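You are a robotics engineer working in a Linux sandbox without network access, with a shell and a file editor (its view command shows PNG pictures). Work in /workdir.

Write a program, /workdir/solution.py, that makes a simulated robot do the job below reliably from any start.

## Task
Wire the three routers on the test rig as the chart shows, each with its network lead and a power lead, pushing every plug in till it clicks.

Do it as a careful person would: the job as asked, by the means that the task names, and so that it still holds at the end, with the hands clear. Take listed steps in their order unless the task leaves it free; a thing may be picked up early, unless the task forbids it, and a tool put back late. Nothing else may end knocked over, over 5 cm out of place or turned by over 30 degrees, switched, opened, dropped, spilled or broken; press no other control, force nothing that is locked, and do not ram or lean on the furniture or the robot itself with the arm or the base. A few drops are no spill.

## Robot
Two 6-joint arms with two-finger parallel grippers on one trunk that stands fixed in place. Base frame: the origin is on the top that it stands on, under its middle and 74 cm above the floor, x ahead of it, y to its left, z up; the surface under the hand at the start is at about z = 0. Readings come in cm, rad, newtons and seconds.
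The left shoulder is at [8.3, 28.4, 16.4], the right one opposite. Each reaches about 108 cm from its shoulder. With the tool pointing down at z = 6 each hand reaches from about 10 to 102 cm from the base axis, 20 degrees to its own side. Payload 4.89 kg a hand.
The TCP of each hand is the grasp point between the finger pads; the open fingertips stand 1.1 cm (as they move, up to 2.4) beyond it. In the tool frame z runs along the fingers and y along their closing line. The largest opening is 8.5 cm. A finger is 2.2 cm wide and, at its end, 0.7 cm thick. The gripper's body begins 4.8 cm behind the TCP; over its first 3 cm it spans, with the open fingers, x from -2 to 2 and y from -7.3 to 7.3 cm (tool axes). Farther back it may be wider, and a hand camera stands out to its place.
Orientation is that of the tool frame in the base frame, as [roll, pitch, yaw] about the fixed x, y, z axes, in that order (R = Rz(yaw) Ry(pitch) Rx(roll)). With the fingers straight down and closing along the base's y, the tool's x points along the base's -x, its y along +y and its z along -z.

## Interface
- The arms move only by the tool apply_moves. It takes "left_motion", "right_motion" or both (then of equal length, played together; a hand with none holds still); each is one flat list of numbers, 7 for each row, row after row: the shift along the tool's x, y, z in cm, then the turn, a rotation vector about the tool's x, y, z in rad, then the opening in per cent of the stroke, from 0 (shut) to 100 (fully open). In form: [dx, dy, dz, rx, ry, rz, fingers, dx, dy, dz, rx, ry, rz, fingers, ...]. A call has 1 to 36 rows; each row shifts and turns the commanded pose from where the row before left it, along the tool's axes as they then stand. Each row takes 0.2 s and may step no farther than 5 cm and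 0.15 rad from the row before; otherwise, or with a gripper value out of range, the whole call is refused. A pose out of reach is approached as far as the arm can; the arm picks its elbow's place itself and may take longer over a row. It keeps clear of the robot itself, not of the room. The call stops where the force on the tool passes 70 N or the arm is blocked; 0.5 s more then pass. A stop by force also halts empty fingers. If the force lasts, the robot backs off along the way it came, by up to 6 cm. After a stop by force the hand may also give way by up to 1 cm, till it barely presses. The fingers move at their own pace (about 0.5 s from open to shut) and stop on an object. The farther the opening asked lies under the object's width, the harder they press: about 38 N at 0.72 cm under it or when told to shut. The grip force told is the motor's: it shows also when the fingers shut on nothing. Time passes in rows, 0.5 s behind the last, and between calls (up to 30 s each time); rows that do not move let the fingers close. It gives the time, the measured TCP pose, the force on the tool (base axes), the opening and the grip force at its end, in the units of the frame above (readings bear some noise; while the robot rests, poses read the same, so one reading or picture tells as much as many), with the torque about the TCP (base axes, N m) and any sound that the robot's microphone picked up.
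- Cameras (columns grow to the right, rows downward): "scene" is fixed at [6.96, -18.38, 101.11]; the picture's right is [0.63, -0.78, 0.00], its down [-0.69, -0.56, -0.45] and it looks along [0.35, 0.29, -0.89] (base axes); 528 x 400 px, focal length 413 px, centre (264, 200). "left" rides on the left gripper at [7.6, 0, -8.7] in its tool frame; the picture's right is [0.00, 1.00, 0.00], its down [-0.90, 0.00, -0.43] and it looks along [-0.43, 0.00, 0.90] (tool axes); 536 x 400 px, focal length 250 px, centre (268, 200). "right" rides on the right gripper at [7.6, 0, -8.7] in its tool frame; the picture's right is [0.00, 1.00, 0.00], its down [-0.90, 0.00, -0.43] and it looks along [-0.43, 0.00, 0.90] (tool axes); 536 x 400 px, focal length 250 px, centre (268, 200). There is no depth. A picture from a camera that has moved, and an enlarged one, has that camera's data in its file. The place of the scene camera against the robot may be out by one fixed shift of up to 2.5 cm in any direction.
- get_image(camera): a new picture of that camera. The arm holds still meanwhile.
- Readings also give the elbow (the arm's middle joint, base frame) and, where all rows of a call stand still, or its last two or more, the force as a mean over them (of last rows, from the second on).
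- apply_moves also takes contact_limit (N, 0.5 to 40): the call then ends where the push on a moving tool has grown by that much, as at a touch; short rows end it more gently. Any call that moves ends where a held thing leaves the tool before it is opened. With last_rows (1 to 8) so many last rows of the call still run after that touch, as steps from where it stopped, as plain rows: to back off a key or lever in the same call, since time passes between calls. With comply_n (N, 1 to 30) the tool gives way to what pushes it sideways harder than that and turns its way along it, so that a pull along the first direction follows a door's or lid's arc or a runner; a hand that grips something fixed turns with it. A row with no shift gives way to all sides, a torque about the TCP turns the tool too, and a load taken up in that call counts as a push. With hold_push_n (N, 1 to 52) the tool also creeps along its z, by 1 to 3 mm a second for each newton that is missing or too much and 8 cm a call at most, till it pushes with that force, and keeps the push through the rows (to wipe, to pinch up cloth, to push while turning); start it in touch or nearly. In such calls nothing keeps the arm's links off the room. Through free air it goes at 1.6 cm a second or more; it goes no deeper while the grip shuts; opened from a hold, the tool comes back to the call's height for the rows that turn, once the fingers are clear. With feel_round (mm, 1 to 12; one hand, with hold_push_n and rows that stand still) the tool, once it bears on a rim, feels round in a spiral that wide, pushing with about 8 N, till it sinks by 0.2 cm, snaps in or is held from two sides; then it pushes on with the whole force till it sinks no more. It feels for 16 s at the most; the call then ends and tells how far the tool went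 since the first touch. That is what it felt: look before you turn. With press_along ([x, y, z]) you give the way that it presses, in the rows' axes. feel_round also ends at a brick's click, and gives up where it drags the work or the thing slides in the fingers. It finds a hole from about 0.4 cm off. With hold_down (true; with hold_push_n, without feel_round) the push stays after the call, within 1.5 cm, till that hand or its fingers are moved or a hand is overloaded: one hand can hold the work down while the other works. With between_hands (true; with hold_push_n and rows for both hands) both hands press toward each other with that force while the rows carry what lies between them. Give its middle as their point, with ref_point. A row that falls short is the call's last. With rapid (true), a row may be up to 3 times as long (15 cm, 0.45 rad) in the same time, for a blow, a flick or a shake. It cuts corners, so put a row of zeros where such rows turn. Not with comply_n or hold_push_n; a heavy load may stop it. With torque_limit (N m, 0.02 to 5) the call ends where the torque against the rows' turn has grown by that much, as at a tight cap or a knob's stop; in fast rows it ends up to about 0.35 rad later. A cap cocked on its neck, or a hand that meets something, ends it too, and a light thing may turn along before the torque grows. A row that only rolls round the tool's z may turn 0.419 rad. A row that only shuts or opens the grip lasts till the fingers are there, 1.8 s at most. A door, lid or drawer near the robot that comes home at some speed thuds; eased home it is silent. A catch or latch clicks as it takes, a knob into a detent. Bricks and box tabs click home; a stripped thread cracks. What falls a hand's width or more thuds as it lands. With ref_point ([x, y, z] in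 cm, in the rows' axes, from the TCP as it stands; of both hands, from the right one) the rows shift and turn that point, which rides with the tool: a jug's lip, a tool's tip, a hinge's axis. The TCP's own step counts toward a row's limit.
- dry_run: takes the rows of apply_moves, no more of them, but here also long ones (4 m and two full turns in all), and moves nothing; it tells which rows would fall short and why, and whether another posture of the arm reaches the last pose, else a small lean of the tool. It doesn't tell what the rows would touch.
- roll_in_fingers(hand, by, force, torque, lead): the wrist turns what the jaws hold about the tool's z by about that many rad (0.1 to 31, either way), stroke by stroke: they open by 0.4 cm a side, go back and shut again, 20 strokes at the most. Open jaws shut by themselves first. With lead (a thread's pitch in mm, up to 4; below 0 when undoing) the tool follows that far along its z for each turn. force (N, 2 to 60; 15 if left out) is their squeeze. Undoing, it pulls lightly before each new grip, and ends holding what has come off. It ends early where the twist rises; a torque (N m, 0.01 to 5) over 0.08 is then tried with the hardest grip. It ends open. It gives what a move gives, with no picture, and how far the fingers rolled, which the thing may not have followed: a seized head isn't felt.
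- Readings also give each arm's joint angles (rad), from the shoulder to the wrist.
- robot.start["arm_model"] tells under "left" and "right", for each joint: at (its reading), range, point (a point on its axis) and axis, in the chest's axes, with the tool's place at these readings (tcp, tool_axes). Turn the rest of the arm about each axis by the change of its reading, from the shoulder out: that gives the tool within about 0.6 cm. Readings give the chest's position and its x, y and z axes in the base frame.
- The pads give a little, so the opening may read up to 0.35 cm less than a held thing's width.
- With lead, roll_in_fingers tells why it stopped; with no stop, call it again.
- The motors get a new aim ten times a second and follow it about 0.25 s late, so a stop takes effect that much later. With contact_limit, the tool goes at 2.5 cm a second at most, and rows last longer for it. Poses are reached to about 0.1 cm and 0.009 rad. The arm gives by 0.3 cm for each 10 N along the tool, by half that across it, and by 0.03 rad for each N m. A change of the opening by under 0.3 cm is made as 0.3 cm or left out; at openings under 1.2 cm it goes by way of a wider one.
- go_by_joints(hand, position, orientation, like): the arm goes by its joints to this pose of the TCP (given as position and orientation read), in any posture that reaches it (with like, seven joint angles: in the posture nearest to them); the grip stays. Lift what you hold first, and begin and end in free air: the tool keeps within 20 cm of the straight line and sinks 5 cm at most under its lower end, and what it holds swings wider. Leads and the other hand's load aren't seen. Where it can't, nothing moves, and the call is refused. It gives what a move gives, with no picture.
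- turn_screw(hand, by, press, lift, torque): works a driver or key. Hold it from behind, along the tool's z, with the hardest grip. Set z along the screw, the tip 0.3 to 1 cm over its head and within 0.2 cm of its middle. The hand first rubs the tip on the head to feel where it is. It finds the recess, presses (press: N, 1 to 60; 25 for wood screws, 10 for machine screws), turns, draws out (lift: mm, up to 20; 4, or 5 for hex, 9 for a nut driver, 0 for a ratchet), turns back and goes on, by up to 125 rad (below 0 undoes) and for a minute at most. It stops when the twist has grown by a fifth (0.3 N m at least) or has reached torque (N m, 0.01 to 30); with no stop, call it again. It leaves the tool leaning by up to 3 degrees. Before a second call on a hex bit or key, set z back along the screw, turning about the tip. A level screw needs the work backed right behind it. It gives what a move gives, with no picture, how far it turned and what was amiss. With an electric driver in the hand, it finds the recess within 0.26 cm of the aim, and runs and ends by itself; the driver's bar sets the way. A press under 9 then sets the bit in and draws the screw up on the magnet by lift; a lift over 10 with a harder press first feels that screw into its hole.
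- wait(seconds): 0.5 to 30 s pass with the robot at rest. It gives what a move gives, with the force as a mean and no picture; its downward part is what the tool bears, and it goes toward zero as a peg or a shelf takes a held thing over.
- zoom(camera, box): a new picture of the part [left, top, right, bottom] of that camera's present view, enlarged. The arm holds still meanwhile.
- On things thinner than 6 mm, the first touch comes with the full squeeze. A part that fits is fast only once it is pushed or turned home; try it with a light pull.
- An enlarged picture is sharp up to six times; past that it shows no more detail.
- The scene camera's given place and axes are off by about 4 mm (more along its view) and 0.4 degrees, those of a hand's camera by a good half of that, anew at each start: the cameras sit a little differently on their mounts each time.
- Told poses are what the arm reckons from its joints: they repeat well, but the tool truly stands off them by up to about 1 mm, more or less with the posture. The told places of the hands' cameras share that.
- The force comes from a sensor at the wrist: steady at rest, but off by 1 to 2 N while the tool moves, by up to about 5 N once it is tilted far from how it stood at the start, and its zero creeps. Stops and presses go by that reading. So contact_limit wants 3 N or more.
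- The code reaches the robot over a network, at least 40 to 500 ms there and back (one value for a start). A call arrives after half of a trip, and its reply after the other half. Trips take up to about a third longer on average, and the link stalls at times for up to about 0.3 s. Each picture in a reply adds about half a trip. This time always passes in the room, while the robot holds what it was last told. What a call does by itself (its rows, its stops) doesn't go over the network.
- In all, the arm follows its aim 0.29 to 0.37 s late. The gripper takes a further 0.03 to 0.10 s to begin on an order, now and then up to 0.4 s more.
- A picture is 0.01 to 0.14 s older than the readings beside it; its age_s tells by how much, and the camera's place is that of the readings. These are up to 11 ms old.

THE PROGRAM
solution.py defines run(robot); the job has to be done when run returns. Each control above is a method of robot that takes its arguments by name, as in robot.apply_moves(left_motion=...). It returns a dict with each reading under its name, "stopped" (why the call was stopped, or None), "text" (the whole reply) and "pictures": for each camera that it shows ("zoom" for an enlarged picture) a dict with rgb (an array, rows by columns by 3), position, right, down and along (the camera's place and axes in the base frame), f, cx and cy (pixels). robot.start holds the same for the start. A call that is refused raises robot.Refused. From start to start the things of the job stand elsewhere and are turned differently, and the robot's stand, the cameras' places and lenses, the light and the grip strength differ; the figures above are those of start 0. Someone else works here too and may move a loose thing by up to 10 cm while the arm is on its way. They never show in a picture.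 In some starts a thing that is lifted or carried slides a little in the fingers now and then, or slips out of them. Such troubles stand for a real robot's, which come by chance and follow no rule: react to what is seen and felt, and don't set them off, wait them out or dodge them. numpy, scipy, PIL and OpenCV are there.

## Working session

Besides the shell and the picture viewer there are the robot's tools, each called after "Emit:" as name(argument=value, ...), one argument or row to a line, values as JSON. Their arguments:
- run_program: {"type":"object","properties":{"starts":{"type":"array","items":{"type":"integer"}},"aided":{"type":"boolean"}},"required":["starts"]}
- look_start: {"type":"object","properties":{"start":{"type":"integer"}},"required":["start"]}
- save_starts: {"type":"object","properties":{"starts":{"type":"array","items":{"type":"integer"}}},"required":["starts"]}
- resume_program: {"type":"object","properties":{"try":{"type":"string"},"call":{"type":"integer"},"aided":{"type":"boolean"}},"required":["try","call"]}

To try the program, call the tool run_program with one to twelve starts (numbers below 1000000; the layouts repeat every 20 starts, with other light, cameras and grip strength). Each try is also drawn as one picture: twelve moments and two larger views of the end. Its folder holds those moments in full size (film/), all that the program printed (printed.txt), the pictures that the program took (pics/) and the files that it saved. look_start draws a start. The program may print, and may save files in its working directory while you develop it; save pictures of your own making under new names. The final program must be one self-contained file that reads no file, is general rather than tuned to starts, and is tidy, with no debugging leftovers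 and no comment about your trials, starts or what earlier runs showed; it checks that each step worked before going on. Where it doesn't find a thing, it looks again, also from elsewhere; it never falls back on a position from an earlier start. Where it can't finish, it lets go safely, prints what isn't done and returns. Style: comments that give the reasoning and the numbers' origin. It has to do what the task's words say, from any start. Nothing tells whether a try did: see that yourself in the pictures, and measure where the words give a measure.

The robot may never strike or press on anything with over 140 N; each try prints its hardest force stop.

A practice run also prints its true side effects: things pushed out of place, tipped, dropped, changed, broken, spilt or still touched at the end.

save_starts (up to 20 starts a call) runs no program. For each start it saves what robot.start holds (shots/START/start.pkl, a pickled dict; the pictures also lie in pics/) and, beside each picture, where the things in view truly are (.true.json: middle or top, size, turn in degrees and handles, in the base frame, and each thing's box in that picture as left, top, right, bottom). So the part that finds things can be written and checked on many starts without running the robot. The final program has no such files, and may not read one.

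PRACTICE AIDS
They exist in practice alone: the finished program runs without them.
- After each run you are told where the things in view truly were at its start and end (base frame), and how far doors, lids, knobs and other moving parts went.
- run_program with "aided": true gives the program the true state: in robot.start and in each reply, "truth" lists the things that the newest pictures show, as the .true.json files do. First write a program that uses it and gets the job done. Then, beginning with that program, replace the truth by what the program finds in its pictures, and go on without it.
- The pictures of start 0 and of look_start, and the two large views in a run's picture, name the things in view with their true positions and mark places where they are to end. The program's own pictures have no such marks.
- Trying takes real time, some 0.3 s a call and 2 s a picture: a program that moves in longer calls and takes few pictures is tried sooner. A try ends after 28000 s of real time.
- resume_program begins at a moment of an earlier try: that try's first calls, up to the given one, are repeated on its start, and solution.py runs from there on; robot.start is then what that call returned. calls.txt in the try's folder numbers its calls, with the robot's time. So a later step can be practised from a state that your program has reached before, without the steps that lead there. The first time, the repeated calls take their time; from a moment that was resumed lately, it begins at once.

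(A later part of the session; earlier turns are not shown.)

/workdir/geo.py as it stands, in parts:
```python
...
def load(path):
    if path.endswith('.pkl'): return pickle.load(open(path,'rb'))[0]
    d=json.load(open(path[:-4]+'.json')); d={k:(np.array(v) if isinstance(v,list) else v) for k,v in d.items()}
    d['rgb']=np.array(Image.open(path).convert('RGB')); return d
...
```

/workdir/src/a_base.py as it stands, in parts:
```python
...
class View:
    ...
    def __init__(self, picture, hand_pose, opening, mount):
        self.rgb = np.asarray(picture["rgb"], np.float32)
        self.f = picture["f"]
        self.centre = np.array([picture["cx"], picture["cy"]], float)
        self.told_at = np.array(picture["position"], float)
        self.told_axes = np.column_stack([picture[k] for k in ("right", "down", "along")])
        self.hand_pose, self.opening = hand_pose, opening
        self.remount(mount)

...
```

```bash
cd /workdir && grep -vE "^  push|^  eased" runs/019_start1/printed.txt | sed 's/np.float32//g' | cut -c1-330 | head -80
```

```text
right 53 [39.79 -3.16 0.00] -1.11 [-0.00 0.09 -0.13] [-2.56 -2.04 0.24]
left 48 [39.80 -3.24 0.00] -1.07 [-0.20 0.02 -0.46] [3.02 1.32 -5.34]
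survey switch 1 0 0 {'white WAN': (-6.5, 30.2, 90), 'switch 1': (-6.5, -3.8, -90), 'switch 2': (-9.6, 11.3, 85), 'black WAN': (-9.8, -25.6, -90), 'switch 3': (-12.9, 29.5, 90), 'cream WAN': (-12.9, -29.6, -90), 'white 12V': (-16.1, 31.1, 90), 'supply A': (-16.1, -21.1, -90), 'black 12V': (-19.4, 21.0, 90), 'supply B': (-19.4, -3
close switch 1 left 0.00 [33.24 -6.97 2.00] -1.57 -> [33.11 -7.26 1.95] -1.60 -0.03 score 14.02 8.26 [(0.99534553), (0.976812)]
down [0.03 0.04 -0.05] [-0.50 0.60 0.00] None
grip 1.52 [-0.40 0.40 -0.20]
held [0.50 -0.00 -2.19] 0.01 -> [-0.01 -0.08 -0.01] 0.04 0.98 None
socket [0.01 -0.01 0.00]
entry 0.87 [-0.40 0.50 -0.30] [0.87 -0.03 -0.02] 1.48
PLUGGED switch 1
survey switch 2 0 0 {'white WAN': (-5.7, 32.9, 35), 'switch 2': (-9.7, 11.4, 85), 'black WAN': (-9.8, -25.6, -90), 'switch 3': (-13.0, 29.9, 90), 'cream WAN': (-12.9, -29.6, -90), 'white 12V': (-16.1, 31.1, 90), 'supply A': (-16.1, -21.1, -90), 'black 12V': (-19.4, 21.0, 90), 'supply B': (-19.4, -31.1, -95), 'supply C': (-22.4, 
close switch 2 left 0.00 [30.37 8.38 2.00] 1.48 -> [30.29 8.53 1.96] 1.56 -0.01 score 15.46 8.42 [(0.9731329), (0.9642635)]
down [-0.00 -0.07 -0.05] [0.30 0.60 0.10] None
grip 1.48 [0.30 0.50 0.20]
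held [0.52 -0.00 -2.19] 0.00 -> [0.01 -0.04 0.00] 0.02 0.98 None
socket [0.01 0.01 0.00]
entry 0.77 [0.80 0.10 -0.10] [0.77 -0.04 -0.10] 1.48
PLUGGED switch 2
survey switch 3 0 0 {'white WAN': (-5.9, 32.7, 35), 'black WAN': (-11.4, -13.6, -75), 'switch 3': (-13.0, 29.9, 90), 'cream WAN': (-12.9, -29.6, -90), 'white 12V': (-16.1, 31.1, 90), 'supply A': (-16.1, -21.1, -90), 'black 12V': (-19.4, 21.0, 90), 'supply B': (-19.3, -31.0, -90), 'supply C': (-22.4, 28.1, 90), 'cream 12V': (-22.
close switch 3 left 0.00 [27.42 26.90 2.00] 1.57 -> [27.50 26.64 2.08] 1.56 -0.04 score 15.14 10.15 [(0.9537964), (0.94781137)]
down [-0.05 -0.01 0.01] [0.50 0.40 0.70] None
grip 1.48 [0.30 0.80 0.00]
held [0.44 -0.00 -2.26] -0.01 -> [0.00 -0.11 0.00] 0.38 0.98 None
badly held
lay down at [-7.00 8.00 2.00] 0.28
survey switch 3 1 0 {'white WAN': (-2.3, 26.5, -5), 'black WAN': (-11.4, -13.0, -75), 'switch 3': (-6.8, 8.2, -10), 'cream WAN': (-12.8, -29.2, -90), 'white 12V': (-16.1, 31.1, 90), 'supply A': (-16.1, -21.1, -90), 'black 12V': (-19.4, 21.0, 90), 'supply B': (-19.4, -31.3, -90), 'supply C': (-22.4, 28.1, 90), 'cream 12V': (-22.2
close switch 3 left 0.00 [33.17 5.04 2.00] -0.17 -> [33.13 5.02 2.04] -0.17 -0.09 score 13.52 7.74 [(0.9940197), (0.99746144)]
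down [0.03 0.02 0.00] [0.10 0.70 -0.10] None
grip 1.48 [0.10 0.80 0.00]
held [0.41 -0.00 -2.27] -0.00 -> [0.02 -0.05 -0.02] 0.04 0.99 None
socket [-0.04 -0.00 0.00]
entry 0.92 [-0.10 0.70 0.00] [0.92 -0.02 -0.03] 1.48
PLUGGED switch 3
survey white WAN 0 0 {'white WAN': (-2.3, 26.6, -5), 'black WAN': (-11.4, -13.0, -80), 'cream WAN': (-12.5, -29.5, -80), 'white 12V': (-16.1, 31.1, 90), 'supply A': (-16.1, -21.1, -90), 'black 12V': (-19.4, 21.0, 90), 'supply B': (-19.4, -31.1, -95), 'supply C': (-22.4, 28.1, 90), 'cream 12V': (-22.2, -24.1, -90)}
close white WAN left 0.00 [37.98 23.40 2.00] -0.09 -> [37.83 23.26 2.05] -0.10 0.00 score 15.24 8.82 [(0.989135), (0.98812425)]
down [0.03 0.03 0.03] [0.40 0.60 0.00] None
grip 1.48 [0.60 0.60 0.20]
held [0.41 -0.00 -2.28] -0.00 -> [0.11 -0.04 -0.06] -0.00 0.98 None
socket [0.07 -0.01 0.00]
entry 0.87 [0.20 0.40 -0.30] [0.87 0.01 0.02] 1.48
PLUGGED white WAN
survey black WAN 0 0 {'black WAN': (-11.4, -13.0, -75), 'cream WAN': (-12.6, -29.5, -80), 'white 12V': (-16.3, 31.1, 90), 'supply A': (-16.2, -21.1, -90), 'black 12V': (-19.4, 21.0, 90), 'supply B': (-19.5, -31.2, -95), 'supply C': (-22.4, 28.1, 90), 'cream 12V': (-22.4, -24.1, -90)}
close black WAN right 0.00 [28.17 -16.03 2.00] -1.31 -> [28.09 -16.23 1.99] -1.37 -0.03 score 14.44 8.65 [(0.97706676), (0.969401)]
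down [-0.08 -0.00 -0.08] [0.30 0.20 0.50] None
grip 1.52 [0.10 0.50 0.70]
held [0.46 0.00 -2.16] 0.00 -> [0.05 -0.06 -0.06] 0.06 0.98 None
socket [-0.08 0.10 0.00]
entry 0.87 [-0.20 0.10 -0.50] [0.87 -0.05 0.00] 1.48
PLUGGED black WAN
survey cream WAN 0 0 {'cream WAN': (-12.6, -29.5, -80), 'white 12V': (-16.1, 31.1, 90), 'supply A': (-16.1, -21.2, -90), 'black 12V': (-19.3, 21.0, 90), 'supply B': (-19.4, -31.1, -95), 'supply C': (-22.4, 27.9, 90), 'cream 12V': (-22.2, -24.2, -90)}
close cream WAN right 0.20 [26.58 -32.41 2.00] -1.40 -> [26.57 -32.33 1.99] -1.41 0.01 score 13.96 8.23 [(0.9900118), (0.9916124)]
down [0.04 0.09 0.01] [0.40 0.60 1.40] None
grip 1.48 [0.30 0.90 1.00]
lay down at [-7.00 -24.00 2.00] 0.29
survey cream WAN 1 0 {'cream WAN': (-6.7, -24.7, -10), 'white 12V': (-16.1, 30.9, 90), 'supply A': (-16.3, -19.9, 100), 'black 12V': (-19.3, 21.0, 90), 'supply B': (-19.3, -31.1, -90), 'supply C': (-22.4, 27.9, 90), 'cream 12V': (-22.2, -24.2, -90)}
close cream WAN right 0.00 [32.67 -27.73 2.00] -0.17 -> [32.56 -27.66 2.18] -0.20 -0.12 score 13.45 7.96 [(0.99396515), (0.9961581)]
down [-0.01 0.07 0.09] [-0.60 0.10 0.10] None
grip 1.48 [-0.50 0.30 0.30]
held [0.49 -0.00 -2.33] 0.01 -> [-0.05 -0.02 0.03] 0.04 0.99 None
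socket [-0.03 -0.00 0.00]
entry 0.14 [-0.70 0.10 2.50] [0.14 0.04 0.10] 1.48
PLUGGED cream WAN
survey white 12V 0 0 {'white 12V': (-16.1, 31.0, 90), 'supply A': (-12.6, -20.5, -70), 'black 12V': (-19.3, 21.0, 90), 'supply B': (-19.4, -31.2, -95), 'supply C': (-22.4, 27.9, 90), 'cream 12V': (-22.2, -24.2, -90)}
close white 12V left 0.10 [24.23 28.09 2.00] 1.57 -> [24.30 28.21 1.98] 1.54 0.01 score 12.75 9.30 [(0.93260443), (0.9207838)]
down [-0.02 -0.01 -0.03] [0.90 0.40 0.10] None
grip 1.20 [0.70 0.40 0.20]
held [0.47 -0.00 -2.26] -0.10 -> [0.04 -0.05 -0.01] 0.00 0.97 None
socket [0.12 -0.07 0.00]
entry 0.50 [0.10 0.90 0.40] [0.50 -0.01 0.01] 1.20
PLUGGED white 12V
survey supply A 0 0 {'supply A': (-12.6, -19.4, -75), 'black 12V': (-19.4, 21.0, 90), 'supply B': (-19.4, -31.2, -90), 'supply C': (-22.4, 28.1, 90), 'cream 12V': (-22.4, -24.1, -90)}
close supply A right 0.00 [26.87 -22.43 2.00] -1.31 -> [26.80 -22.34 1.94] -1.32 0.03 score 11.57 8.23 [(0.9070343), (0.89387)]
down [-0.00 0.04 0.06] [0.80 0.40 3.10] None
grip 1.20 [-0.80 0.80 5.80]
held [0.50 -0.00 -2.34] 0.00 -> [-0.02 0.02 -0.01] 0.00 0.96 None
socket [-0.10 0.06 0.00]
entry 0.54 [-0.60 0.60 0.70] [0.54 0.03 -0.03] 1.20
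PLUGGED supply A
survey supply B 0 0 {'black 12V': (-19.3, 21.0, 90), 'supply B': (-19.2, -31.1, -90), 'supply C': (-22.3, 28.1, 90), 'cream 12V': (-22.3, -24.1, -90)}
tow supply B right [-19.51 -14.10 3.80] 1.44 -> [-18.05 -1.18 3.80] 1.44
```

```bash
cd /workdir && grep -vE "^  push|^  eased" runs/019_start13/printed.txt | sed 's/np.float32//g' | cut -c1-330 | head -130
```

```text
right 52 [39.70 -12.69 0.00] 0.58 [0.20 -0.19 0.22] [-0.48 -0.32 0.48]
left 46 [39.73 -12.77 0.00] 0.48 [0.13 0.05 0.40] [-0.03 -0.70 1.47]
survey switch 1 0 0 {'white WAN': (-6.5, 30.2, 90), 'switch 1': (-6.5, -3.9, -90), 'switch 2': (-9.8, 11.5, 90), 'black WAN': (-9.7, -25.7, -90), 'switch 3': (-12.9, 29.6, 90), 'cream WAN': (-13.0, -29.6, -90), 'white 12V': (-16.1, 31.2, 90), 'supply A': (-16.1, -21.1, -90), 'black 12V': (-19.4, 21.2, 90), 'supply B': (-19.3, -3
close switch 1 right 0.00 [33.26 -16.68 2.00] -1.57 -> [33.21 -17.01 1.92] -1.57 -0.03 score 13.59 8.43 [(0.98861253), (0.9767097)]
down [0.04 -0.03 0.01] [0.40 -0.30 0.40] None
grip 1.51 [0.30 -0.50 0.30]
held [0.41 -0.00 -2.27] -0.01 -> [-0.02 0.02 0.02] 0.07 0.98 None
socket [-0.07 0.07 0.00]
entry 0.84 [-0.90 -0.40 0.20] [0.84 0.03 0.03] 1.49
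held [0.41 -0.00 -2.27] -0.01 -> [-0.14 0.04 0.18] 0.69 0.96 1.83
badly held
lay down at [-7.00 35.00 2.00] 0.56
survey switch 1 1 0 {'white WAN': (-14.4, 45.1, 60), 'switch 1': (-2.3, 23.4, -10), 'switch 2': (-9.7, 11.1, 90), 'black WAN': None, 'switch 3': (-13.1, 29.6, 95), 'cream WAN': None, 'white 12V': (-16.1, 30.9, 95), 'supply A': (-0.9, 30.7, -90), 'black 12V': (-19.2, 21.0, 90), 'supply B': None, 'supply C': (-16.8, 39.0, -110), '
close switch 1 right 0.00 [37.16 10.73 2.00] -0.17 -> [37.20 10.79 2.06] -0.17 0.00 score 15.01 8.56 [(0.97328806), (0.99000096)]
down [-0.00 -0.01 0.01] [0.10 0.20 0.10] None
grip 1.49 [0.20 0.20 0.30]
carry ended stopped in row 1 (right hand): the force on the tool changed by as much as was asked; the commanded pose now lies on the row's line, as far along as the tool got 1.49 [0.10 -0.10 -0.60] [36.74 10.87 5.31]
survey switch 1 2 0 {'white WAN': (-14.7, 45.3, 65), 'switch 1': (-2.3, 23.4, -10), 'switch 2': (-9.6, 10.5, 90), 'black WAN': (-9.7, -25.7, -90), 'switch 3': (-12.8, 29.4, 90), 'cream WAN': (-12.8, -29.8, -90), 'white 12V': (-16.1, 31.1, 90), 'supply A': (-16.0, -21.2, -90), 'black 12V': (-19.2, 21.0, 90), 'supply B': (-19.1, -
close switch 1 left 0.00 [37.16 10.73 2.00] -0.17 -> [37.26 10.73 2.05] -0.17 -0.01 score 15.34 8.85 [(0.9866222), (0.9912875)]
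down [-0.09 -0.01 0.01] [0.10 -0.20 0.40] None
grip 1.49 [0.50 0.00 1.00]
carry ended stopped in row 1 (left hand): the force on the tool changed by as much as was asked; the commanded pose now lies on the row's line, as far along as the tool got 1.49 [-0.20 -0.10 -0.80] [36.75 10.77 5.37]
survey switch 1 3 0 {'white WAN': (-14.7, 44.9, 65), 'switch 1': (-2.1, 23.4, -10), 'switch 2': (-9.7, 11.3, 90), 'black WAN': (-9.7, -25.7, -90), 'switch 3': (-12.8, 29.6, 90), 'cream WAN': (-12.8, -29.8, -90), 'white 12V': (-16.1, 31.2, 90), 'supply A': (-15.9, -21.2, -90), 'black 12V': (-19.2, 21.0, 90), 'supply B': (-19.3, -
close switch 1 left 0.00 [37.31 10.73 2.00] -0.17 -> [37.16 10.70 2.11] -0.17 0.00 score 15.59 9.01 [(0.9879044), (0.9912358)]
down [0.00 0.05 -0.04] [-0.10 -0.10 0.30] None
grip 1.51 [-0.10 0.10 0.30]
carry ended stopped in row 1 (left hand): the force on the tool changed by as much as was asked; the commanded pose now lies on the row's line, as far along as the tool got 1.51 [0.10 -0.20 -0.60] [36.71 10.83 5.37]
survey switch 1 4 0 {'white WAN': (-14.7, 44.9, 65), 'switch 1': (-2.3, 23.5, -10), 'switch 2': (-9.7, 11.3, 90), 'black WAN': (-9.7, -25.7, -90), 'switch 3': (-12.8, 29.6, 90), 'cream WAN': (-12.9, -29.6, -90), 'white 12V': (-16.1, 31.2, 90), 'supply A': (-16.1, -21.2, -90), 'black 12V': (-19.2, 21.0, 90), 'supply B': (-19.3, -
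close switch 1 left 0.00 [37.16 10.73 2.00] -0.17 -> [37.20 10.72 2.00] -0.17 -0.01 score 15.27 8.70 [(0.98850983), (0.992928)]
down [-0.04 -0.02 0.06] [0.10 0.10 0.20] None
grip 1.51 [0.10 -0.10 0.80]
carry ended stopped in row 1 (left hand): the force on the tool changed by as much as was asked; the commanded pose now lies on the row's line, as far along as the tool got 1.51 [0.10 0.10 -0.50] [36.74 10.77 5.34]
survey switch 1 5 0 {'white WAN': (-14.8, 44.9, 65), 'switch 1': (-2.3, 23.5, -10), 'switch 2': (-9.7, 11.3, 90), 'black WAN': (-9.7, -25.7, -90), 'switch 3': (-12.8, 29.6, 90), 'cream WAN': (-12.9, -29.6, -90), 'white 12V': (-16.1, 31.2, 90), 'supply A': (-16.1, -21.2, -90), 'black 12V': (-19.2, 21.0, 90), 'supply B': (-19.3, -
close switch 1 left 0.00 [37.16 10.73 2.00] -0.17 -> [37.15 10.65 2.11] -0.17 0.00 score 15.26 8.65 [(0.98549664), (0.99123424)]
down [0.03 -0.00 0.05] [-0.40 -0.10 0.40] None
grip 1.49 [-0.20 0.10 0.20]
carry ended stopped in row 1 (left hand): the force on the tool changed by as much as was asked; the commanded pose now lies on the row's line, as far along as the tool got 1.49 [0.00 -0.10 -0.40] [36.74 10.72 5.40]
survey switch 2 0 0 {'white WAN': (-14.8, 44.9, 65), 'switch 1': (-2.3, 23.4, -10), 'switch 2': (-9.6, 11.4, 90), 'black WAN': (-9.7, -25.7, -90), 'switch 3': (-12.8, 29.6, 90), 'cream WAN': (-12.8, -29.8, -90), 'white 12V': (-16.1, 31.2, 90), 'supply A': (-15.9, -21.2, -90), 'black 12V': (-19.2, 21.0, 90), 'supply B': (-19.3, -
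close switch 2 left 0.00 [29.91 -1.34 2.00] 1.57 -> [29.86 -1.29 1.94] 1.59 -0.01 score 15.85 9.86 [(0.9712661), (0.9594698)]
down [-0.03 0.05 0.02] [0.10 -0.10 0.60] None
grip 1.51 [0.20 0.00 0.30]
held [0.40 -0.00 -2.27] -0.00 -> [0.10 0.04 -0.00] 0.04 0.99 None
socket [0.03 -0.07 -0.00]
entry 0.92 [-0.60 0.00 0.20] [0.92 0.00 -0.03] 1.51
held [0.40 -0.00 -2.27] -0.00 -> [0.00 0.00 0.00] 0.75 0.99 1.88
badly held
lay down at [-7.00 17.00 2.00] 0.23
survey switch 2 1 0 {'white WAN': (-14.7, 45.0, 65), 'switch 1': (-2.3, 23.6, -5), 'switch 2': (-6.7, 17.7, 15), 'black WAN': (-11.4, -13.7, -75), 'switch 3': (-12.9, 29.7, 90), 'cream WAN': (-12.8, -29.8, -90), 'white 12V': (-16.1, 31.2, 90), 'supply A': (-16.0, -21.2, -90), 'black 12V': (-19.2, 21.2, 90), 'supply B': (-19.3, -
close switch 2 left 0.00 [32.89 4.92 2.00] 0.26 -> [32.71 4.87 2.11] 0.29 -0.06 score 14.44 8.34 [(0.97643334), (0.9867807)]
down [-0.01 -0.02 -0.02] [-0.10 -0.20 0.30] None
grip 1.49 [0.20 -0.20 0.10]
held [0.47 0.00 -2.23] -0.00 -> [0.20 0.04 -0.29] 0.06 0.99 None
socket [0.02 -0.01 0.00]
entry 0.71 [3.10 0.70 -3.80] [0.71 0.02 -0.11] 1.49
held [0.47 0.00 -2.23] -0.00 -> [-0.19 0.04 0.12] -0.02 0.97 2.19
socket [0.00 0.04 0.00]
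entry 0.02 [-1.00 1.00 3.40] [0.02 -0.02 0.14] 1.49
PLUGGED switch 2
survey switch 3 0 0 {'white WAN': (-14.7, 45.0, 65), 'switch 1': (-2.3, 23.4, -10), 'black WAN': (-11.3, -13.8, -70), 'switch 3': (-12.9, 29.7, 90), 'cream WAN': (-13.0, -29.6, -90), 'white 12V': (-16.1, 31.2, 90), 'supply A': (-16.1, -21.1, -90), 'black 12V': (-19.2, 21.0, 90), 'supply B': (-19.3, -31.1, -90), 'supply C': (-22.
close switch 3 left 0.00 [26.52 16.89 2.00] 1.57 -> [26.54 16.69 2.00] 1.59 0.00 score 15.37 8.27 [(0.98873335), (0.99304885)]
down [0.03 -0.02 -0.09] [0.10 0.10 0.60] None
grip 1.51 [0.00 0.50 0.60]
held [0.47 0.00 -2.17] 0.00 -> [-0.03 0.02 0.00] 0.04 0.98 None
socket [0.01 -0.01 -0.00]
entry 0.64 [-2.10 0.20 3.50] [0.64 -0.00 0.10] 1.51
held [0.47 0.00 -2.17] 0.00 -> [-0.40 0.03 0.46] 0.01 0.96 2.03
socket [-0.00 -0.01 0.00]
entry -0.41 [-0.50 0.60 0.10] [-0.41 -0.00 -0.00] 1.49
held [0.47 0.00 -2.17] 0.00 -> [0.16 0.03 -0.20] 0.06 1.00 2.70
socket [0.02 0.01 0.00]
entry 0.75 [-1.10 0.00 0.00] [0.75 0.01 -0.07] 1.49
felt 0.74 [-1.90 0.10 0.00] False stopped in row 3 (left hand): it sank and bears again, or is held from two sides; the commanded pose is now the measured one
lay down at [-7.00 19.00 2.00] 0.31
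survey switch 3 1 0 {'white WAN': (-14.4, 31.8, 65), 'switch 1': (-4.8, 17.0, 40), 'black WAN': (-11.3, -13.6, -75), 'switch 3': (-6.8, 19.1, 10), 'cream WAN': (-12.7, -29.2, -80), 'white 12V': (-16.2, 31.4, 85), 'supply A': (-16.1, -21.2, -90), 'black 12V': (-18.9, 20.9, 85), 'supply B': (-19.3, -31.1, -90), 'supply C': (-22.4,
close switch 3 left 0.00 [32.78 6.28 2.00] 0.17 -> [32.60 6.23 2.03] 0.14 0.00 score 14.98 8.43 [(0.9896711), (0.9958763)]
down [-0.04 -0.09 -0.02] [0.90 0.00 0.40] None
grip 1.51 [0.40 0.30 0.00]
held [0.52 -0.00 -2.25] 0.00 -> [0.02 0.01 -0.06] 0.04 0.99 None
socket [0.01 -0.02 -0.00]
entry 0.79 [0.00 -0.10 -0.30] [0.79 -0.01 0.06] 1.49
held [0.52 -0.00 -2.25] 0.00 -> [-0.16 0.02 0.14] 0.62 0.97 1.93
badly held
lay down at [-7.00 8.00 2.00] 0.28
survey switch 3 2 0 {'white WAN': (-15.2, 28.7, 60), 'switch 1': None, 'black WAN': (-11.3, -13.6, -75), 'switch 3': (-6.2, 7.8, -25), 'cream WAN': (-12.7, -29.3, -80), 'white 12V': (-16.2, 31.1, 85), 'supply A': (-16.1, -21.2, -85), 'black 12V': (-19.2, 21.0, 90), 'supply B': (-19.3, -31.1, -90), 'supply C': (-22.4, 27.9, 90), 
close switch 3 right 0.00 [33.49 -4.98 2.00] -0.44 -> [33.31 -4.81 2.18] -0.48 -0.17 score 12.51 7.53 [(0.993477), (0.99429196)]
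down [-0.02 0.01 -0.02] [0.00 -0.40 0.30] None
grip 1.51 [0.00 -0.30 0.40]
held [0.47 0.00 -2.23] -0.00 -> [-0.00 0.02 -0.05] 0.02 0.99 None
socket [-0.07 0.05 0.00]
entry 0.84 [-0.90 -0.70 -0.40] [0.84 0.04 0.03] 1.49
held [0.47 0.00 -2.23] -0.00 -> [-0.32 0.00 0.15] 0.53 0.96 1.86
badly held
lay down at [-7.00 20.00 2.00] 0.31
survey switch 3 3 0 {'white WAN': (-15.0, 28.5, 55), 'switch 1': None, 'black WAN': (-11.3, -13.6, -75), 'switch 3': None, 'cream WAN': (-12.7, -28.9, -75), 'white 12V': (-16.2, 31.1, 85), 'supply A': (-15.9, -21.1, -85), 'black 12V': (-19.2, 21.0, 90), 'supply B': (-19.3, -31.1, -90), 'supply C': (-22.4, 27.9, 90), 'cream 12V':
survey switch 3 4 1 {'white WAN': (-14.9, 28.7, 55), 'switch 1': None, 'black WAN': (-11.3, -13.6, -75), 'switch 3': (-5.0, 20.7, 10), 'cream WAN': (-12.6, -28.6, -70), 'white 12V': (-16.2, 31.1, 85), 'supply A': (-15.9, -21.1, -85), 'black 12V': (-19.2, 21.0, 90), 'supply B': (-19.3, -31.1, -90), 'supply C': (-22.4, 27.9, 90), 
close switch 3 left 0.00 [34.51 7.98 2.00] 0.17 -> [34.34 8.10 2.15] 0.20 -0.10 score 14.47 8.29 [(0.9941196), (0.99552464)]
down [0.03 0.01 -0.02] [-0.60 0.00 0.40] None
grip 1.51 [-0.60 0.10 0.80]
held [0.41 0.00 -2.24] -0.00 -> [-0.04 -0.01 0.01] 0.04 0.98 None
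socket [0.07 -0.06 0.00]
entry 0.13 [-0.90 0.10 0.80] [0.13 0.03 0.10] 1.49
PLUGGED switch 3
survey white WAN 0 0 {'white WAN': (-15.0, 28.7, 55), 'switch 1': None, 'black WAN': (-11.3, -13.5, -75), 'cream WAN': (-12.7, -28.8, -75), 'white 12V': (-16.2, 31.2, 85), 'supply A': (-16.1, -21.2, -85), 'black 12V': (-19.7, 20.3, 70), 'supply B': (-19.3, -31.1, -90), 'supply C': (-22.4, 27.9, 90), 'cream 12V': (-22.3, -24.1, -
close white WAN left 0.00 [24.47 15.78 2.00] 0.96 -> [24.64 15.81 2.11] 0.90 0.00 score 16.31 9.37 [(0.98943937), (0.9776385)]
down [0.00 0.02 0.62] [-0.40 0.20 0.90] stopped in row 5 (left hand): the force on the tool changed by as much as was asked; the commanded pose now lies on the row's line, as far along as the tool got
survey white WAN 1 2 {'white WAN': (-15.0, 28.7, 55), 'switch 1': None, 'black WAN': (-11.3, -13.5, -75), 'cream WAN': (-12.6, -28.6, -75), 'white 12V': (-16.2, 31.1, 85), 'supply A': (-16.1, -21.1, -85), 'black 12V': (-19.7, 20.3, 70), 'supply B': (-19.3, -31.2, -90), 'supply C': (-22.4, 27.9, 90), 'cream 12V': (-22.4, -24.1, -
tow white WAN left [-18.65 24.10 3.80] 0.81 -> [-23.03 21.70 3.80] 0.51
  down [0.05 -0.05 0.35] [-0.10 0.90 1.10]
  pinch 0.27 [-0.30 0.10 0.70]
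  towed [-0.02 0.03 0.55] 0.27 [-0.10 0.30 0.30] None
survey white WAN 2 0 {'white WAN': (-18.5, 25.0, 35), 'switch 1': None, 'black WAN': (-11.3, -13.6, -75), 'cream WAN': (-12.8, -28.6, -75), 'white 12V': (-16.4, 31.4, 85), 'supply A': (-16.1, -20.6, -85), 'black 12V': (-19.7, 20.1, 70), 'supply B': (-19.3, -31.1, -90), 'supply C': (-22.4, 28.1, 85), 'cream 12V': (-22.3, -24.1, -
close white WAN left 0.00 [21.05 12.00 2.00] 0.61 -> [21.38 12.05 2.30] 0.57 0.09 score 15.81 9.18 [(0.9908395), (0.988292)]
down [0.01 0.05 0.06] [-0.10 0.40 0.00] None
grip 1.49 [-0.10 0.50 -0.10]
held [0.42 -0.00 -2.31] 0.01 -> [0.07 0.04 -0.00] -0.00 0.98 None
socket [-0.00 0.02 -0.00]
entry 0.87 [-0.70 0.50 0.00] [0.87 0.00 -0.00] 1.49
PLUGGED white WAN
survey black WAN 0 0 {'switch 1': (-7.0, 10.4, -15), 'black WAN': (-11.3, -13.6, -75), 'cream WAN': (-12.7, -28.9, -75), 'white 12V': (-16.2, 31.7, 85), 'supply A': (-16.1, -20.6, -85), 'black 12V': (-19.5, 20.4, 70), 'supply B': (-19.3, -31.1, -90), 'supply C': (-22.4, 28.1, 85), 'cream 12V': (-22.3, -24.1, -90)}
close black WAN right 0.00 [28.57 -26.46 2.00] -1.31 -> [28.51 -26.53 1.90] -1.31 -0.01 score 14.54 8.63 [(0.98010325), (0.97573155)]
down [0.05 -0.01 -0.03] [-0.20 -0.10 -0.10] None
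grip 1.51 [0.00 -0.10 0.20]
held [0.42 -0.00 -2.22] -0.00 -> [0.00 0.00 0.00] 0.05 0.99 None
socket [-0.05 0.06 0.00]
entry 0.93 [-0.30 -0.20 -0.40] [0.93 0.01 -0.02] 1.49
PLUGGED black WAN
survey cream WAN 0 0 {'switch 1': (-7.1, 10.2, -20), 'cream WAN': (-12.7, -28.8, -75), 'white 12V': (-16.2, 31.5, 85), 'supply A': (-16.1, -20.6, -85), 'black 12V': (-19.5, 20.3, 70), 'supply B': (-19.3, -31.3, -90), 'supply C': (-22.2, 28.1, 85), 'cream 12V': (-22.3, -24.2, -90)}
tow cream WAN right [-20.08 -6.18 3.80] -1.35 -> [-13.71 9.58 3.80] -1.95
  down [0.03 0.09 0.07] [0.20 -0.50 -0.20]
  pinch 0.57 [0.00 -0.30 -0.50]
```

View /workdir/runs/019_start13/film.png

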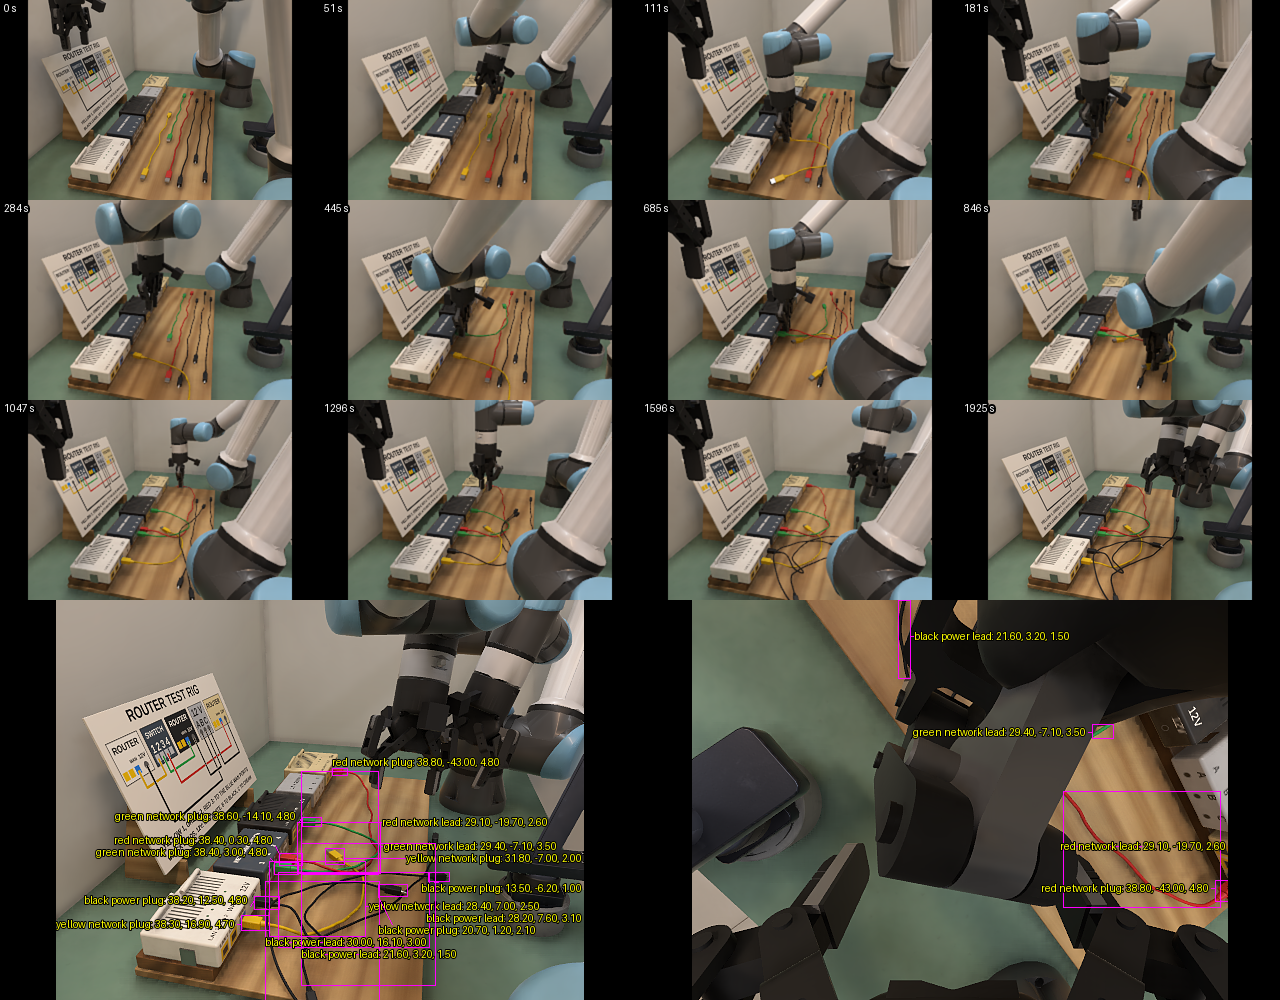

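```bash
cd /workdir && sed 's/np.float32//g' runs/019_start13/printed.txt | cut -c1-120 | awk '/^entry/{n++} n<=9' | grep -E "^entry|^  push|^held|PLUG|felt" | head -90
```

```text
held [0.41 -0.00 -2.27] -0.01 -> [-0.02 0.02 0.02] 0.07 0.98 None
entry 0.84 [-0.90 -0.40 0.20] [0.84 0.03 0.03] 1.49
  push 0.85 [-6.70 1.00 1.30] False
  push 0.85 [-15.80 -2.30 2.90] False
  push 0.90 [-18.40 -2.90 3.40] False
  push 0.92 [-19.20 -0.50 3.40] False
  push 0.92 [-21.60 -1.10 3.70] False
  push 0.95 [-24.10 -2.00 4.30] False
held [0.41 -0.00 -2.27] -0.01 -> [-0.14 0.04 0.18] 0.69 0.96 1.83
held [0.40 -0.00 -2.27] -0.00 -> [0.10 0.04 -0.00] 0.04 0.99 None
entry 0.92 [-0.60 0.00 0.20] [0.92 0.00 -0.03] 1.51
  push 0.92 [-6.20 -1.20 1.40] False
  push 0.93 [-13.20 0.90 3.00] False
  push 0.94 [-15.80 0.70 3.50] False
  push 0.98 [-18.30 0.20 3.60] False
  push 1.03 [-22.30 2.30 4.90] False
held [0.40 -0.00 -2.27] -0.00 -> [0.00 0.00 0.00] 0.75 0.99 1.88
held [0.47 0.00 -2.23] -0.00 -> [0.20 0.04 -0.29] 0.06 0.99 None
entry 0.71 [3.10 0.70 -3.80] [0.71 0.02 -0.11] 1.49
  push 0.71 [-3.10 2.40 -4.60] False
  push 0.80 [-9.70 3.60 -2.60] False
  push 0.80 [-9.50 3.70 -2.90] False
  push 0.81 [-13.00 4.00 -2.30] False
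  push 0.82 [-16.20 3.30 -2.10] False
  push 0.83 [-19.30 2.40 -1.40] False
  push 0.88 [-22.00 1.90 -1.20] False
  push 0.91 [-25.80 4.20 0.20] False
held [0.47 0.00 -2.23] -0.00 -> [-0.19 0.04 0.12] -0.02 0.97 2.19
entry 0.02 [-1.00 1.00 3.40] [0.02 -0.02 0.14] 1.49
  push 0.17 [-4.60 0.00 3.30] False
  push 0.43 [-3.90 2.00 5.50] False
  push 0.53 [-7.50 -0.70 5.30] False
  push 0.65 [-12.30 0.90 6.40] False
  push 0.68 [-13.70 0.80 6.60] False
  push 0.74 [-15.70 0.50 7.30] False
  push 1.02 [-8.70 0.30 5.20] True
PLUGGED switch 2
held [0.47 0.00 -2.17] 0.00 -> [-0.03 0.02 0.00] 0.04 0.98 None
entry 0.64 [-2.10 0.20 3.50] [0.64 -0.00 0.10] 1.51
  push 0.64 [-7.80 -0.80 4.50] False
  push 0.66 [-13.50 0.30 6.60] False
  push 0.73 [-16.10 -0.10 6.80] False
  push 0.76 [-19.00 -0.80 7.50] False
  push 0.78 [-20.70 2.40 7.90] False
  push 0.79 [-24.20 2.60 8.90] False
held [0.47 0.00 -2.17] 0.00 -> [-0.40 0.03 0.46] 0.01 0.96 2.03
entry -0.41 [-0.50 0.60 0.10] [-0.41 -0.00 -0.00] 1.49
  push -0.41 [-7.00 1.10 1.10] False
  push -0.40 [-14.90 -0.10 1.50] False
  push -0.40 [-18.70 -0.20 4.00] False
  push -0.40 [-22.70 1.80 5.40] False
held [0.47 0.00 -2.17] 0.00 -> [0.16 0.03 -0.20] 0.06 1.00 2.70
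entry 0.75 [-1.10 0.00 0.00] [0.75 0.01 -0.07] 1.49
felt 0.74 [-1.90 0.10 0.00] False stopped in row 3 (left hand): it sank and bears again, or is held from two sides; the 
  push 0.75 [-7.70 1.90 1.30] False
  push 0.75 [-16.40 -0.40 3.10] False
  push 0.75 [-19.50 -1.30 3.30] False
  push 0.75 [-23.60 1.20 4.40] False
held [0.52 -0.00 -2.25] 0.00 -> [0.02 0.01 -0.06] 0.04 0.99 None
entry 0.79 [0.00 -0.10 -0.30] [0.79 -0.01 0.06] 1.49
  push 0.78 [-7.30 1.90 4.60] False
  push 0.78 [-12.60 0.80 6.00] False
  push 0.79 [-15.50 0.30 6.10] False
  push 0.82 [-19.20 2.90 7.10] False
  push 0.87 [-21.50 2.90 7.40] False
  push 0.89 [-22.90 2.90 7.80] False
held [0.52 -0.00 -2.25] 0.00 -> [-0.16 0.02 0.14] 0.62 0.97 1.93
held [0.47 0.00 -2.23] -0.00 -> [-0.00 0.02 -0.05] 0.02 0.99 None
entry 0.84 [-0.90 -0.70 -0.40] [0.84 0.04 0.03] 1.49
  push 0.84 [-7.10 0.40 0.90] False
  push 0.86 [-14.80 -1.00 3.70] False
  push 0.87 [-15.80 -1.70 3.60] False
  push 0.90 [-18.50 -2.40 3.80] False
  push 0.95 [-21.30 -0.80 4.10] False
  push 0.97 [-22.70 -0.60 4.10] False
held [0.47 0.00 -2.23] -0.00 -> [-0.32 0.00 0.15] 0.53 0.96 1.86
held [0.41 0.00 -2.24] -0.00 -> [-0.04 -0.01 0.01] 0.04 0.98 None
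```

```bash
cd /workdir && grep -vE "^  push|^  eased" runs/019_start13/printed.txt | sed 's/np.float32//g' | cut -c1-260 | sed -n 130,200p; grep -vE "^  push|^  eased" runs/019_start1/printed.txt | sed 's/np.float32//g' | cut -c1-200 | sed -n 80,92p; for s in 1 13 18 0; do python -c "
import pickle;st=pickle.load(open('shots/$s/start.pkl','rb'));print([k for k in st.keys()]) if $s==1 else None"; done
```

```text
  pinch 0.57 [0.00 -0.30 -0.50]
  towed [-0.09 0.01 0.58] 0.59 [-0.10 -0.40 0.70] None
survey cream WAN 1 0 {'switch 1': None, 'cream WAN': (-13.2, -16.3, -90), 'white 12V': (-16.2, 31.4, 85), 'supply A': (-16.1, -20.8, -85), 'black 12V': (-19.4, 34.6, 105), 'supply B': (-18.6, -13.3, -105), 'supply C': (-22.2, 27.9, 85), 'cream 12V': (-22.3, -2
close cream WAN right 0.00 [26.59 -29.12 2.00] -1.57 -> [26.67 -29.27 1.96] -1.57 -0.03 score 13.47 7.76 [(0.9920416), (0.99521726)]
down [-0.07 0.02 -0.01] [0.10 -0.10 0.10] None
grip 1.51 [0.10 -0.40 0.00]
held [0.47 0.00 -2.23] 0.00 -> [0.04 0.00 -0.02] 0.07 0.99 None
socket [0.07 -0.01 0.00]
entry 0.73 [-0.60 -0.40 -0.70] [0.73 -0.00 0.06] 1.51
held [0.47 0.00 -2.23] 0.00 -> [-0.34 0.05 0.45] 0.00 0.97 2.01
socket [-0.00 -0.02 -0.00]
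entry -0.31 [-1.10 0.00 -0.50] [-0.31 -0.03 -0.06] 1.49
held [0.47 0.00 -2.23] 0.00 -> [0.10 0.00 -0.10] 0.06 0.99 2.66
socket [0.01 -0.01 0.00]
entry 0.83 [-1.30 -0.40 -0.30] [0.83 0.03 -0.07] 1.49
felt 0.96 [-2.00 0.00 0.30] False stopped in row 3 (right hand): it sank and bears again, or is held from two sides; the commanded pose is now the measured one
lay down at [-7.00 -30.00 2.00] 0.23
survey cream WAN 2 0 {'switch 1': (-8.2, 7.1, -35), 'cream WAN': (-6.5, -30.7, -25), 'white 12V': (-16.4, 31.2, 85), 'supply A': (-16.1, -20.8, -85), 'black 12V': (-19.5, 34.7, 105), 'supply B': (-19.4, -15.4, -100), 'supply C': (-22.4, 28.0, 85), 'cream 12V':
close cream WAN right 0.00 [33.53 -43.49 2.00] -0.44 -> [33.47 -43.46 2.00] -0.44 -0.03 score 13.57 7.74 [(0.9896105), (0.9937333)]
down [0.01 0.05 0.09] [0.00 -0.40 0.40] None
grip 1.49 [0.10 -0.50 0.10]
held [0.47 -0.00 -2.34] 0.00 -> [-0.01 0.00 0.01] 0.04 0.99 None
socket [-0.00 0.02 -0.00]
entry 0.83 [-1.30 -0.40 -0.20] [0.83 -0.01 0.02] 1.49
PLUGGED cream WAN
survey white 12V 0 0 {'switch 1': (-8.2, 6.6, -40), 'white 12V': (-16.4, 31.4, 85), 'supply A': (-16.1, -20.8, -85), 'black 12V': (-19.5, 34.7, 105), 'supply B': (-19.6, -15.7, -100), 'supply C': (-22.4, 27.9, 85), 'cream 12V': (-22.3, -24.1, -90)}
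close white 12V left 0.00 [23.11 18.54 2.00] 1.48 -> [23.19 18.55 2.02] 1.45 0.01 score 11.39 7.17 [(0.7921375), (0.82716084)]
down [-0.03 -0.01 0.06] [0.60 -0.50 0.10] None
grip 1.19 [0.60 -0.60 0.20]
held [0.47 -0.00 -2.30] 0.00 -> [0.08 -0.02 -0.07] -0.01 0.95 None
socket [0.02 -0.04 0.00]
entry 0.39 [1.50 -0.20 0.30] [0.39 -0.02 -0.04] 1.19
PLUGGED white 12V
survey supply A 0 0 {'switch 1': (-8.3, 6.6, -40), 'supply A': (-16.4, -18.5, -90), 'black 12V': (-19.7, 34.8, 95), 'supply B': (-19.5, -15.6, -105), 'supply C': (-22.4, 28.1, 85), 'cream 12V': (-22.3, -24.1, -90)}
tow supply A right [-16.48 -2.91 3.80] 1.48 -> [-12.95 5.37 3.80] 1.18
  down [0.03 -0.01 0.10] [0.30 0.00 0.40]
  pinch 0.27 [0.10 0.10 0.60]
  towed [-0.02 -0.02 0.52] 0.27 [-0.10 -0.20 0.90] None
survey supply A 1 0 {'switch 1': (-8.3, 6.5, -40), 'supply A': (-15.0, -3.6, 55), 'black 12V': (-20.4, 41.1, 80), 'supply B': (-16.6, -9.9, -105), 'supply C': (-22.4, 28.1, 85), 'cream 12V': (-22.3, -24.1, -90)}
close supply A right 0.00 [24.78 -16.44 2.00] 0.96 -> [24.35 -17.06 1.63] 0.97 -0.15 score 2.72 3.64 [(0.5312052), (0.52987486)]
survey supply A 2 1 {'switch 1': (-8.2, 6.5, -40), 'supply A': (-13.7, 1.4, 70), 'black 12V': (-20.3, 41.0, 80), 'supply B': (-17.3, -7.3, -115), 'supply C': (-22.4, 27.8, 85), 'cream 12V': (-22.3, -24.1, -90)}
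close supply A right 0.00 [26.09 -11.48 2.00] 1.22 -> [25.68 -13.02 1.98] 1.21 -0.01 score 4.44 4.82 [(0.66059995), (0.57155484)]
survey supply A 3 2 {'switch 1': (-8.3, 6.5, -40), 'supply A': (-13.7, 1.4, 70), 'black 12V': (-20.4, 41.1, 80), 'supply B': (-17.3, -7.4, -115), 'supply C': (-22.4, 27.4, -105), 'cream 12V': (-22.2, -24.1, -90)}
tow supply A right [-15.15 -4.27 3.80] 1.32 -> [-24.10 -5.23 3.80] 0.12
  down [0.03 0.05 0.23] [0.20 0.30 3.00]
  pinch 0.24 [0.00 -0.10 4.00]
  towed [-0.11 -0.01 0.50] 0.24 [0.20 0.00 0.00] None
survey supply A 4 0 {'switch 1': (-8.3, 6.5, -40), 'supply A': (-21.8, -4.7, 20), 'black 12V': (-20.9, 39.8, 90), 'supply B': (-29.6, -7.6, -170), 'supply C': (-22.4, 28.1, 85), 'cream 12V': (-22.6, -23.5, -75)}
close supply A right 0.00 [18.03 -17.70 2.00] 0.35 -> [18.01 -17.39 1.68] 0.47 0.09 score 3.29 2.49 [(0.5974078), (0.5203152)]
survey supply A 5 1 {'switch 1': (-8.3, 6.5, -40), 'supply A': (-22.0, -4.7, 20), 'black 12V': (-20.9, 39.6, 90), 'supply B': (-25.4, -6.2, -155), 'supply C': (-22.4, 28.0, 85), 'cream 12V': (-22.6, -23.6, -75)}
close supply A right 0.00 [17.88 -17.70 2.00] 0.35 -> [17.01 -17.75 1.40] 0.41 -0.09 score 3.45 2.47 [(0.6268624), (0.5577809)]
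survey supply B 0 0 {'switch 1': (-8.3, 6.5, -40), 'supply A': (-21.7, -4.6, 20), 'black 12V': (-20.9, 39.8, 90), 'supply B': (-29.6, -7.6, -170), 'supply C': (-22.4, 28.1, 85), 'cream 12V': (-22.6, -23.5, -75)}
close supply B right 0.20 [10.26 -20.61 2.00] 3.32 -> [11.03 -18.85 2.33] 3.56 0.06 score 5.41 5.20 [(0.9222133), (0.8194064)]
down [-2.56 6.10 10.89] [-0.50 0.00 0.20] None
survey supply B 1 2 {'switch 1': (-8.1, 6.2, -40), 'supply A': (-21.7, -4.1, -125), 'black 12V': (-29.9, -6.4, -170), 'supply B': (-24.8, -12.3, 90), 'supply C': (-22.4, 28.0, 85), 'cream 12V': (-24.7, -16.7, -85)}
no tow
survey supply B 2 2 {'switch 1': (-8.3, 6.5, -40), 'supply A': (-21.5, -4.3, 20), 'black 12V': (-20.9, 39.7, 90), 'supply B': (-30.1, -6.5, -170), 'supply C': (-22.4, 28.0, 85), 'cream 12V': (-17.0, 9.2, -85)}
tow supply B left [-17.19 10.12 3.80] 1.56 -> [-8.51 22.35 3.80] 0.96
  down [0.01 -0.02 0.06] [0.80 -0.40 0.70]
  pinch 0.27 [1.00 -0.20 1.90]
  towed [0.01 0.00 0.61] 0.27 [-0.10 0.00 0.90] None
survey supply B 3 0 {'switch 1': (-8.5, 6.3, -45), 'supply A': (-25.4, 11.5, 25), 'black 12V': (-22.1, 42.8, 140), 'supply B': (-26.1, 3.4, -145), 'supply C': (-22.4, 28.2, 80), 'cream 12V': None}
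close supply B right 0.00 [13.61 -9.63 2.00] -2.53 -> [13.57 -9.92 0.81] -2.50 -0.21 score 7.42 4.78 [(0.7646756), (0.9134524)]
down [0.00 0.01 0.49] [0.60 0.20 0.70] stopped in row 3 (right hand): the force on the tool changed by as much as was asked; the commanded pose now lies on the row's line, as far along as the tool got
survey supply B 4 2 {'switch 1': (-8.2, 6.3, -40), 'supply A': (-26.1, 10.6, -155), 'black 12V': (-37.5, 17.6, 90), 'supply B': (-26.0, 2.9, -140), 'supply C': (-22.4, 28.2, 80), 'cream 12V': (-37.6, 13.7, -90)}
no tow
survey supply B 5 2 {'switch 1': (-8.3, 6.4, -40), 'supply A': (-25.9, 3.1, -140), 'black 12V': (-22.2, 43.0, 140), 'supply B': (-26.3, 10.7, -160), 'supply C': (-22.4, 28.2, 80), 'cream 12V': None}
tow supply B left [-22.10 12.19 3.80] 0.39 -> [-15.60 14.77 3.80] 0.39
  down [0.02 -0.01 0.05] [0.40 -0.30 1.10]
  pinch 0.24 [0.00 -0.20 0.50]
  towed [-0.05 0.06 0.59] 0.24 [0.40 -0.90 0.80] None
tow supply B right [-19.51 -14.10 3.80] 1.44 -> [-18.05 -1.18 3.80] 1.44
  down [-0.02 0.00 0.11] [-0.10 0.40 0.70]
  pinch 0.24 [0.00 0.60 0.90]
  towed [-0.02 0.01 0.59] 0.24 [0.10 0.00 0.50] None
survey supply B 1 0 {'black 12V': (-16.6, 30.4, 50), 'supply B': (-19.2, -18.5, -100), 'supply C': (-22.4, 27.8, 80), 'cream 12V': (-22.2, -24.1, -90)}
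close supply B right 0.00 [20.18 -21.35 2.00] -1.75 -> [20.22 -21.13 2.04] -1.75 -0.01 score 11.99 8.73 [(0.91005456), (0.8841407)]
down [-0.06 0.06 -0.02] [0.20 0.20 0.40] None
grip 1.20 [0.50 0.40 0.40]
held [0.50 0.00 -2.23] -0.00 -> [0.07 0.00 -0.07] 0.04 0.96 None
socket [-0.01 0.01 0.00]
entry 0.51 [-0.50 0.80 0.00] [0.51 0.01 -0.03] 1.20
PLUGGED supply B
survey cream 12V 0 0 {'black 12V': (-16.9, 28.4, 85), 'supply C': (-22.4, 27.9, 80), 'cream 12V': (-22.2, -24.1, -90)}
['stopped', 'text', 'clock', 'left_position', 'left_orientation', 'left_contact_force', 'left_wrist_torque', 'left_gripper_width', 'left_grip_force', 'left_joint angles', 'left_elbow', 'right_position', 'right_orientation', 'right_contact_force', 'right_wrist_torque', 'right_gripper_width', 'right_grip_force', 'right_joint angles', 'right_elbow', 'chest position', 'chest axes', 'pictures', 'arm_model']
```

```bash
cd /workdir && sed -n 36,75p runs/019_start13/calls.txt | tr '\n' ';'; ls runs/019_start13/pics | grep png | sed -n 18,50p | tr '\n' ' '; grep -E "^entry|^  push|PLUG" runs/019_start13/printed.txt | grep -B8 PLUGGED | grep -E "entry|push|PLUG" | cut -c1-70 | tail -42
```

```text
36 67.3 s get_image;37 69.8 s apply_moves;38 70.1 s get_image;39 75.0 s apply_moves;40 75.4 s dry_run;41 79.9 s apply_moves;42 80.3 s zoom;43 82.5 s apply_moves;44 82.9 s zoom;45 85.1 s apply_moves;46 87.1 s apply_moves;47 88.8 s apply_moves;48 90.5 s apply_moves;49 105.3 s apply_moves;50 105.6 s zoom;51 108.8 s apply_moves;52 109.2 s zoom;53 110.8 s apply_moves;54 112.2 s apply_moves;55 116.8 s apply_moves;56 117.9 s apply_moves;57 119.0 s apply_moves;58 120.2 s apply_moves;59 121.3 s apply_moves;60 122.4 s apply_moves;61 123.6 s apply_moves;62 126.0 s apply_moves;63 129.0 s apply_moves;64 129.4 s zoom;65 130.7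 s dry_run;66 142.5 s apply_moves;67 143.8 s apply_moves;68 145.5 s apply_moves;69 147.1 s apply_moves;70 149.8 s apply_moves;71 150.2 s get_image;72 152.1 s apply_moves;73 152.4 s get_image;74 155.2 s apply_moves;75 155.5 s dry_run;046_left.png 049_right.png 054_zoom.png 057_zoom.png 065_zoom.png 067_zoom.png 082_zoom.png 091_left.png 094_right.png 1013_left.png 1015_right.png 1029_zoom.png 1032_zoom.png 1040_left.png 1042_right.png 1060_left.png 1062_right.png 106_zoom.png 1080_left.png 1082_right.png 108_zoom.png 1100_left.png 1103_right.png 1121_left.png 1123_right.png 1141_left.png 1143_right.png 1161_left.png 1163_right.png 1181_left.png 1183_right.png 1201_left.png 1204_right.png   push 0.74 [-15.70 0.50 7.30] False
  push 1.02 [-8.70 0.30 5.20] True
PLUGGED switch 2
entry 0.13 [-0.90 0.10 0.80] [0.13 0.03 0.10] 1.49
  push 0.25 [-3.50 0.30 3.30] False
  push 0.42 [-4.20 -0.30 1.80] False
  push 0.70 [-8.00 1.30 4.10] False
  push 0.78 [-12.00 1.40 5.10] False
  push 0.82 [-13.50 1.10 5.20] False
  push 0.87 [-15.30 0.60 5.60] False
  push 1.15 [-8.80 -0.20 4.50] True
PLUGGED switch 3
entry 0.87 [-0.70 0.50 0.00] [0.87 0.00 -0.00] 1.49
  push 0.86 [-6.50 -0.90 0.90] False
  push 0.92 [-13.30 0.80 4.30] False
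  push 0.95 [-15.70 -0.20 4.60] False
  push 1.32 [-8.40 -0.30 1.00] True
PLUGGED white WAN
entry 0.93 [-0.30 -0.20 -0.40] [0.93 0.01 -0.02] 1.49
  push 0.93 [-6.50 -1.60 2.40] False
  push 0.93 [-12.30 -0.20 3.60] False
  push 0.94 [-14.90 -0.80 4.50] False
  push 0.97 [-17.60 -1.60 4.90] False
  push 1.31 [-9.20 0.00 0.70] True
PLUGGED black WAN
  push 0.96 [-19.00 -1.80 5.20] False
  push 0.96 [-22.30 -2.90 5.60] False
entry 0.83 [-1.30 -0.40 -0.20] [0.83 -0.01 0.02] 1.49
  push 0.82 [-8.40 -2.00 4.80] False
  push 0.84 [-11.90 -0.80 6.10] False
  push 0.89 [-14.30 -0.80 6.60] False
  push 0.92 [-15.00 -1.20 6.70] False
  push 1.24 [-8.40 -1.10 5.10] True
PLUGGED cream WAN
entry 0.39 [1.50 -0.20 0.30] [0.39 -0.02 -0.04] 1.19
  push 0.38 [-5.50 -2.00 1.10] False
  push 0.48 [-11.10 -0.30 2.90] False
  push 0.51 [-13.00 -0.50 2.50] False
  push 0.56 [-15.10 -0.30 3.40] False
  push 0.58 [-15.80 -0.40 3.20] False
  push 0.95 [-8.30 -1.40 1.20] True
PLUGGED white 12V
```

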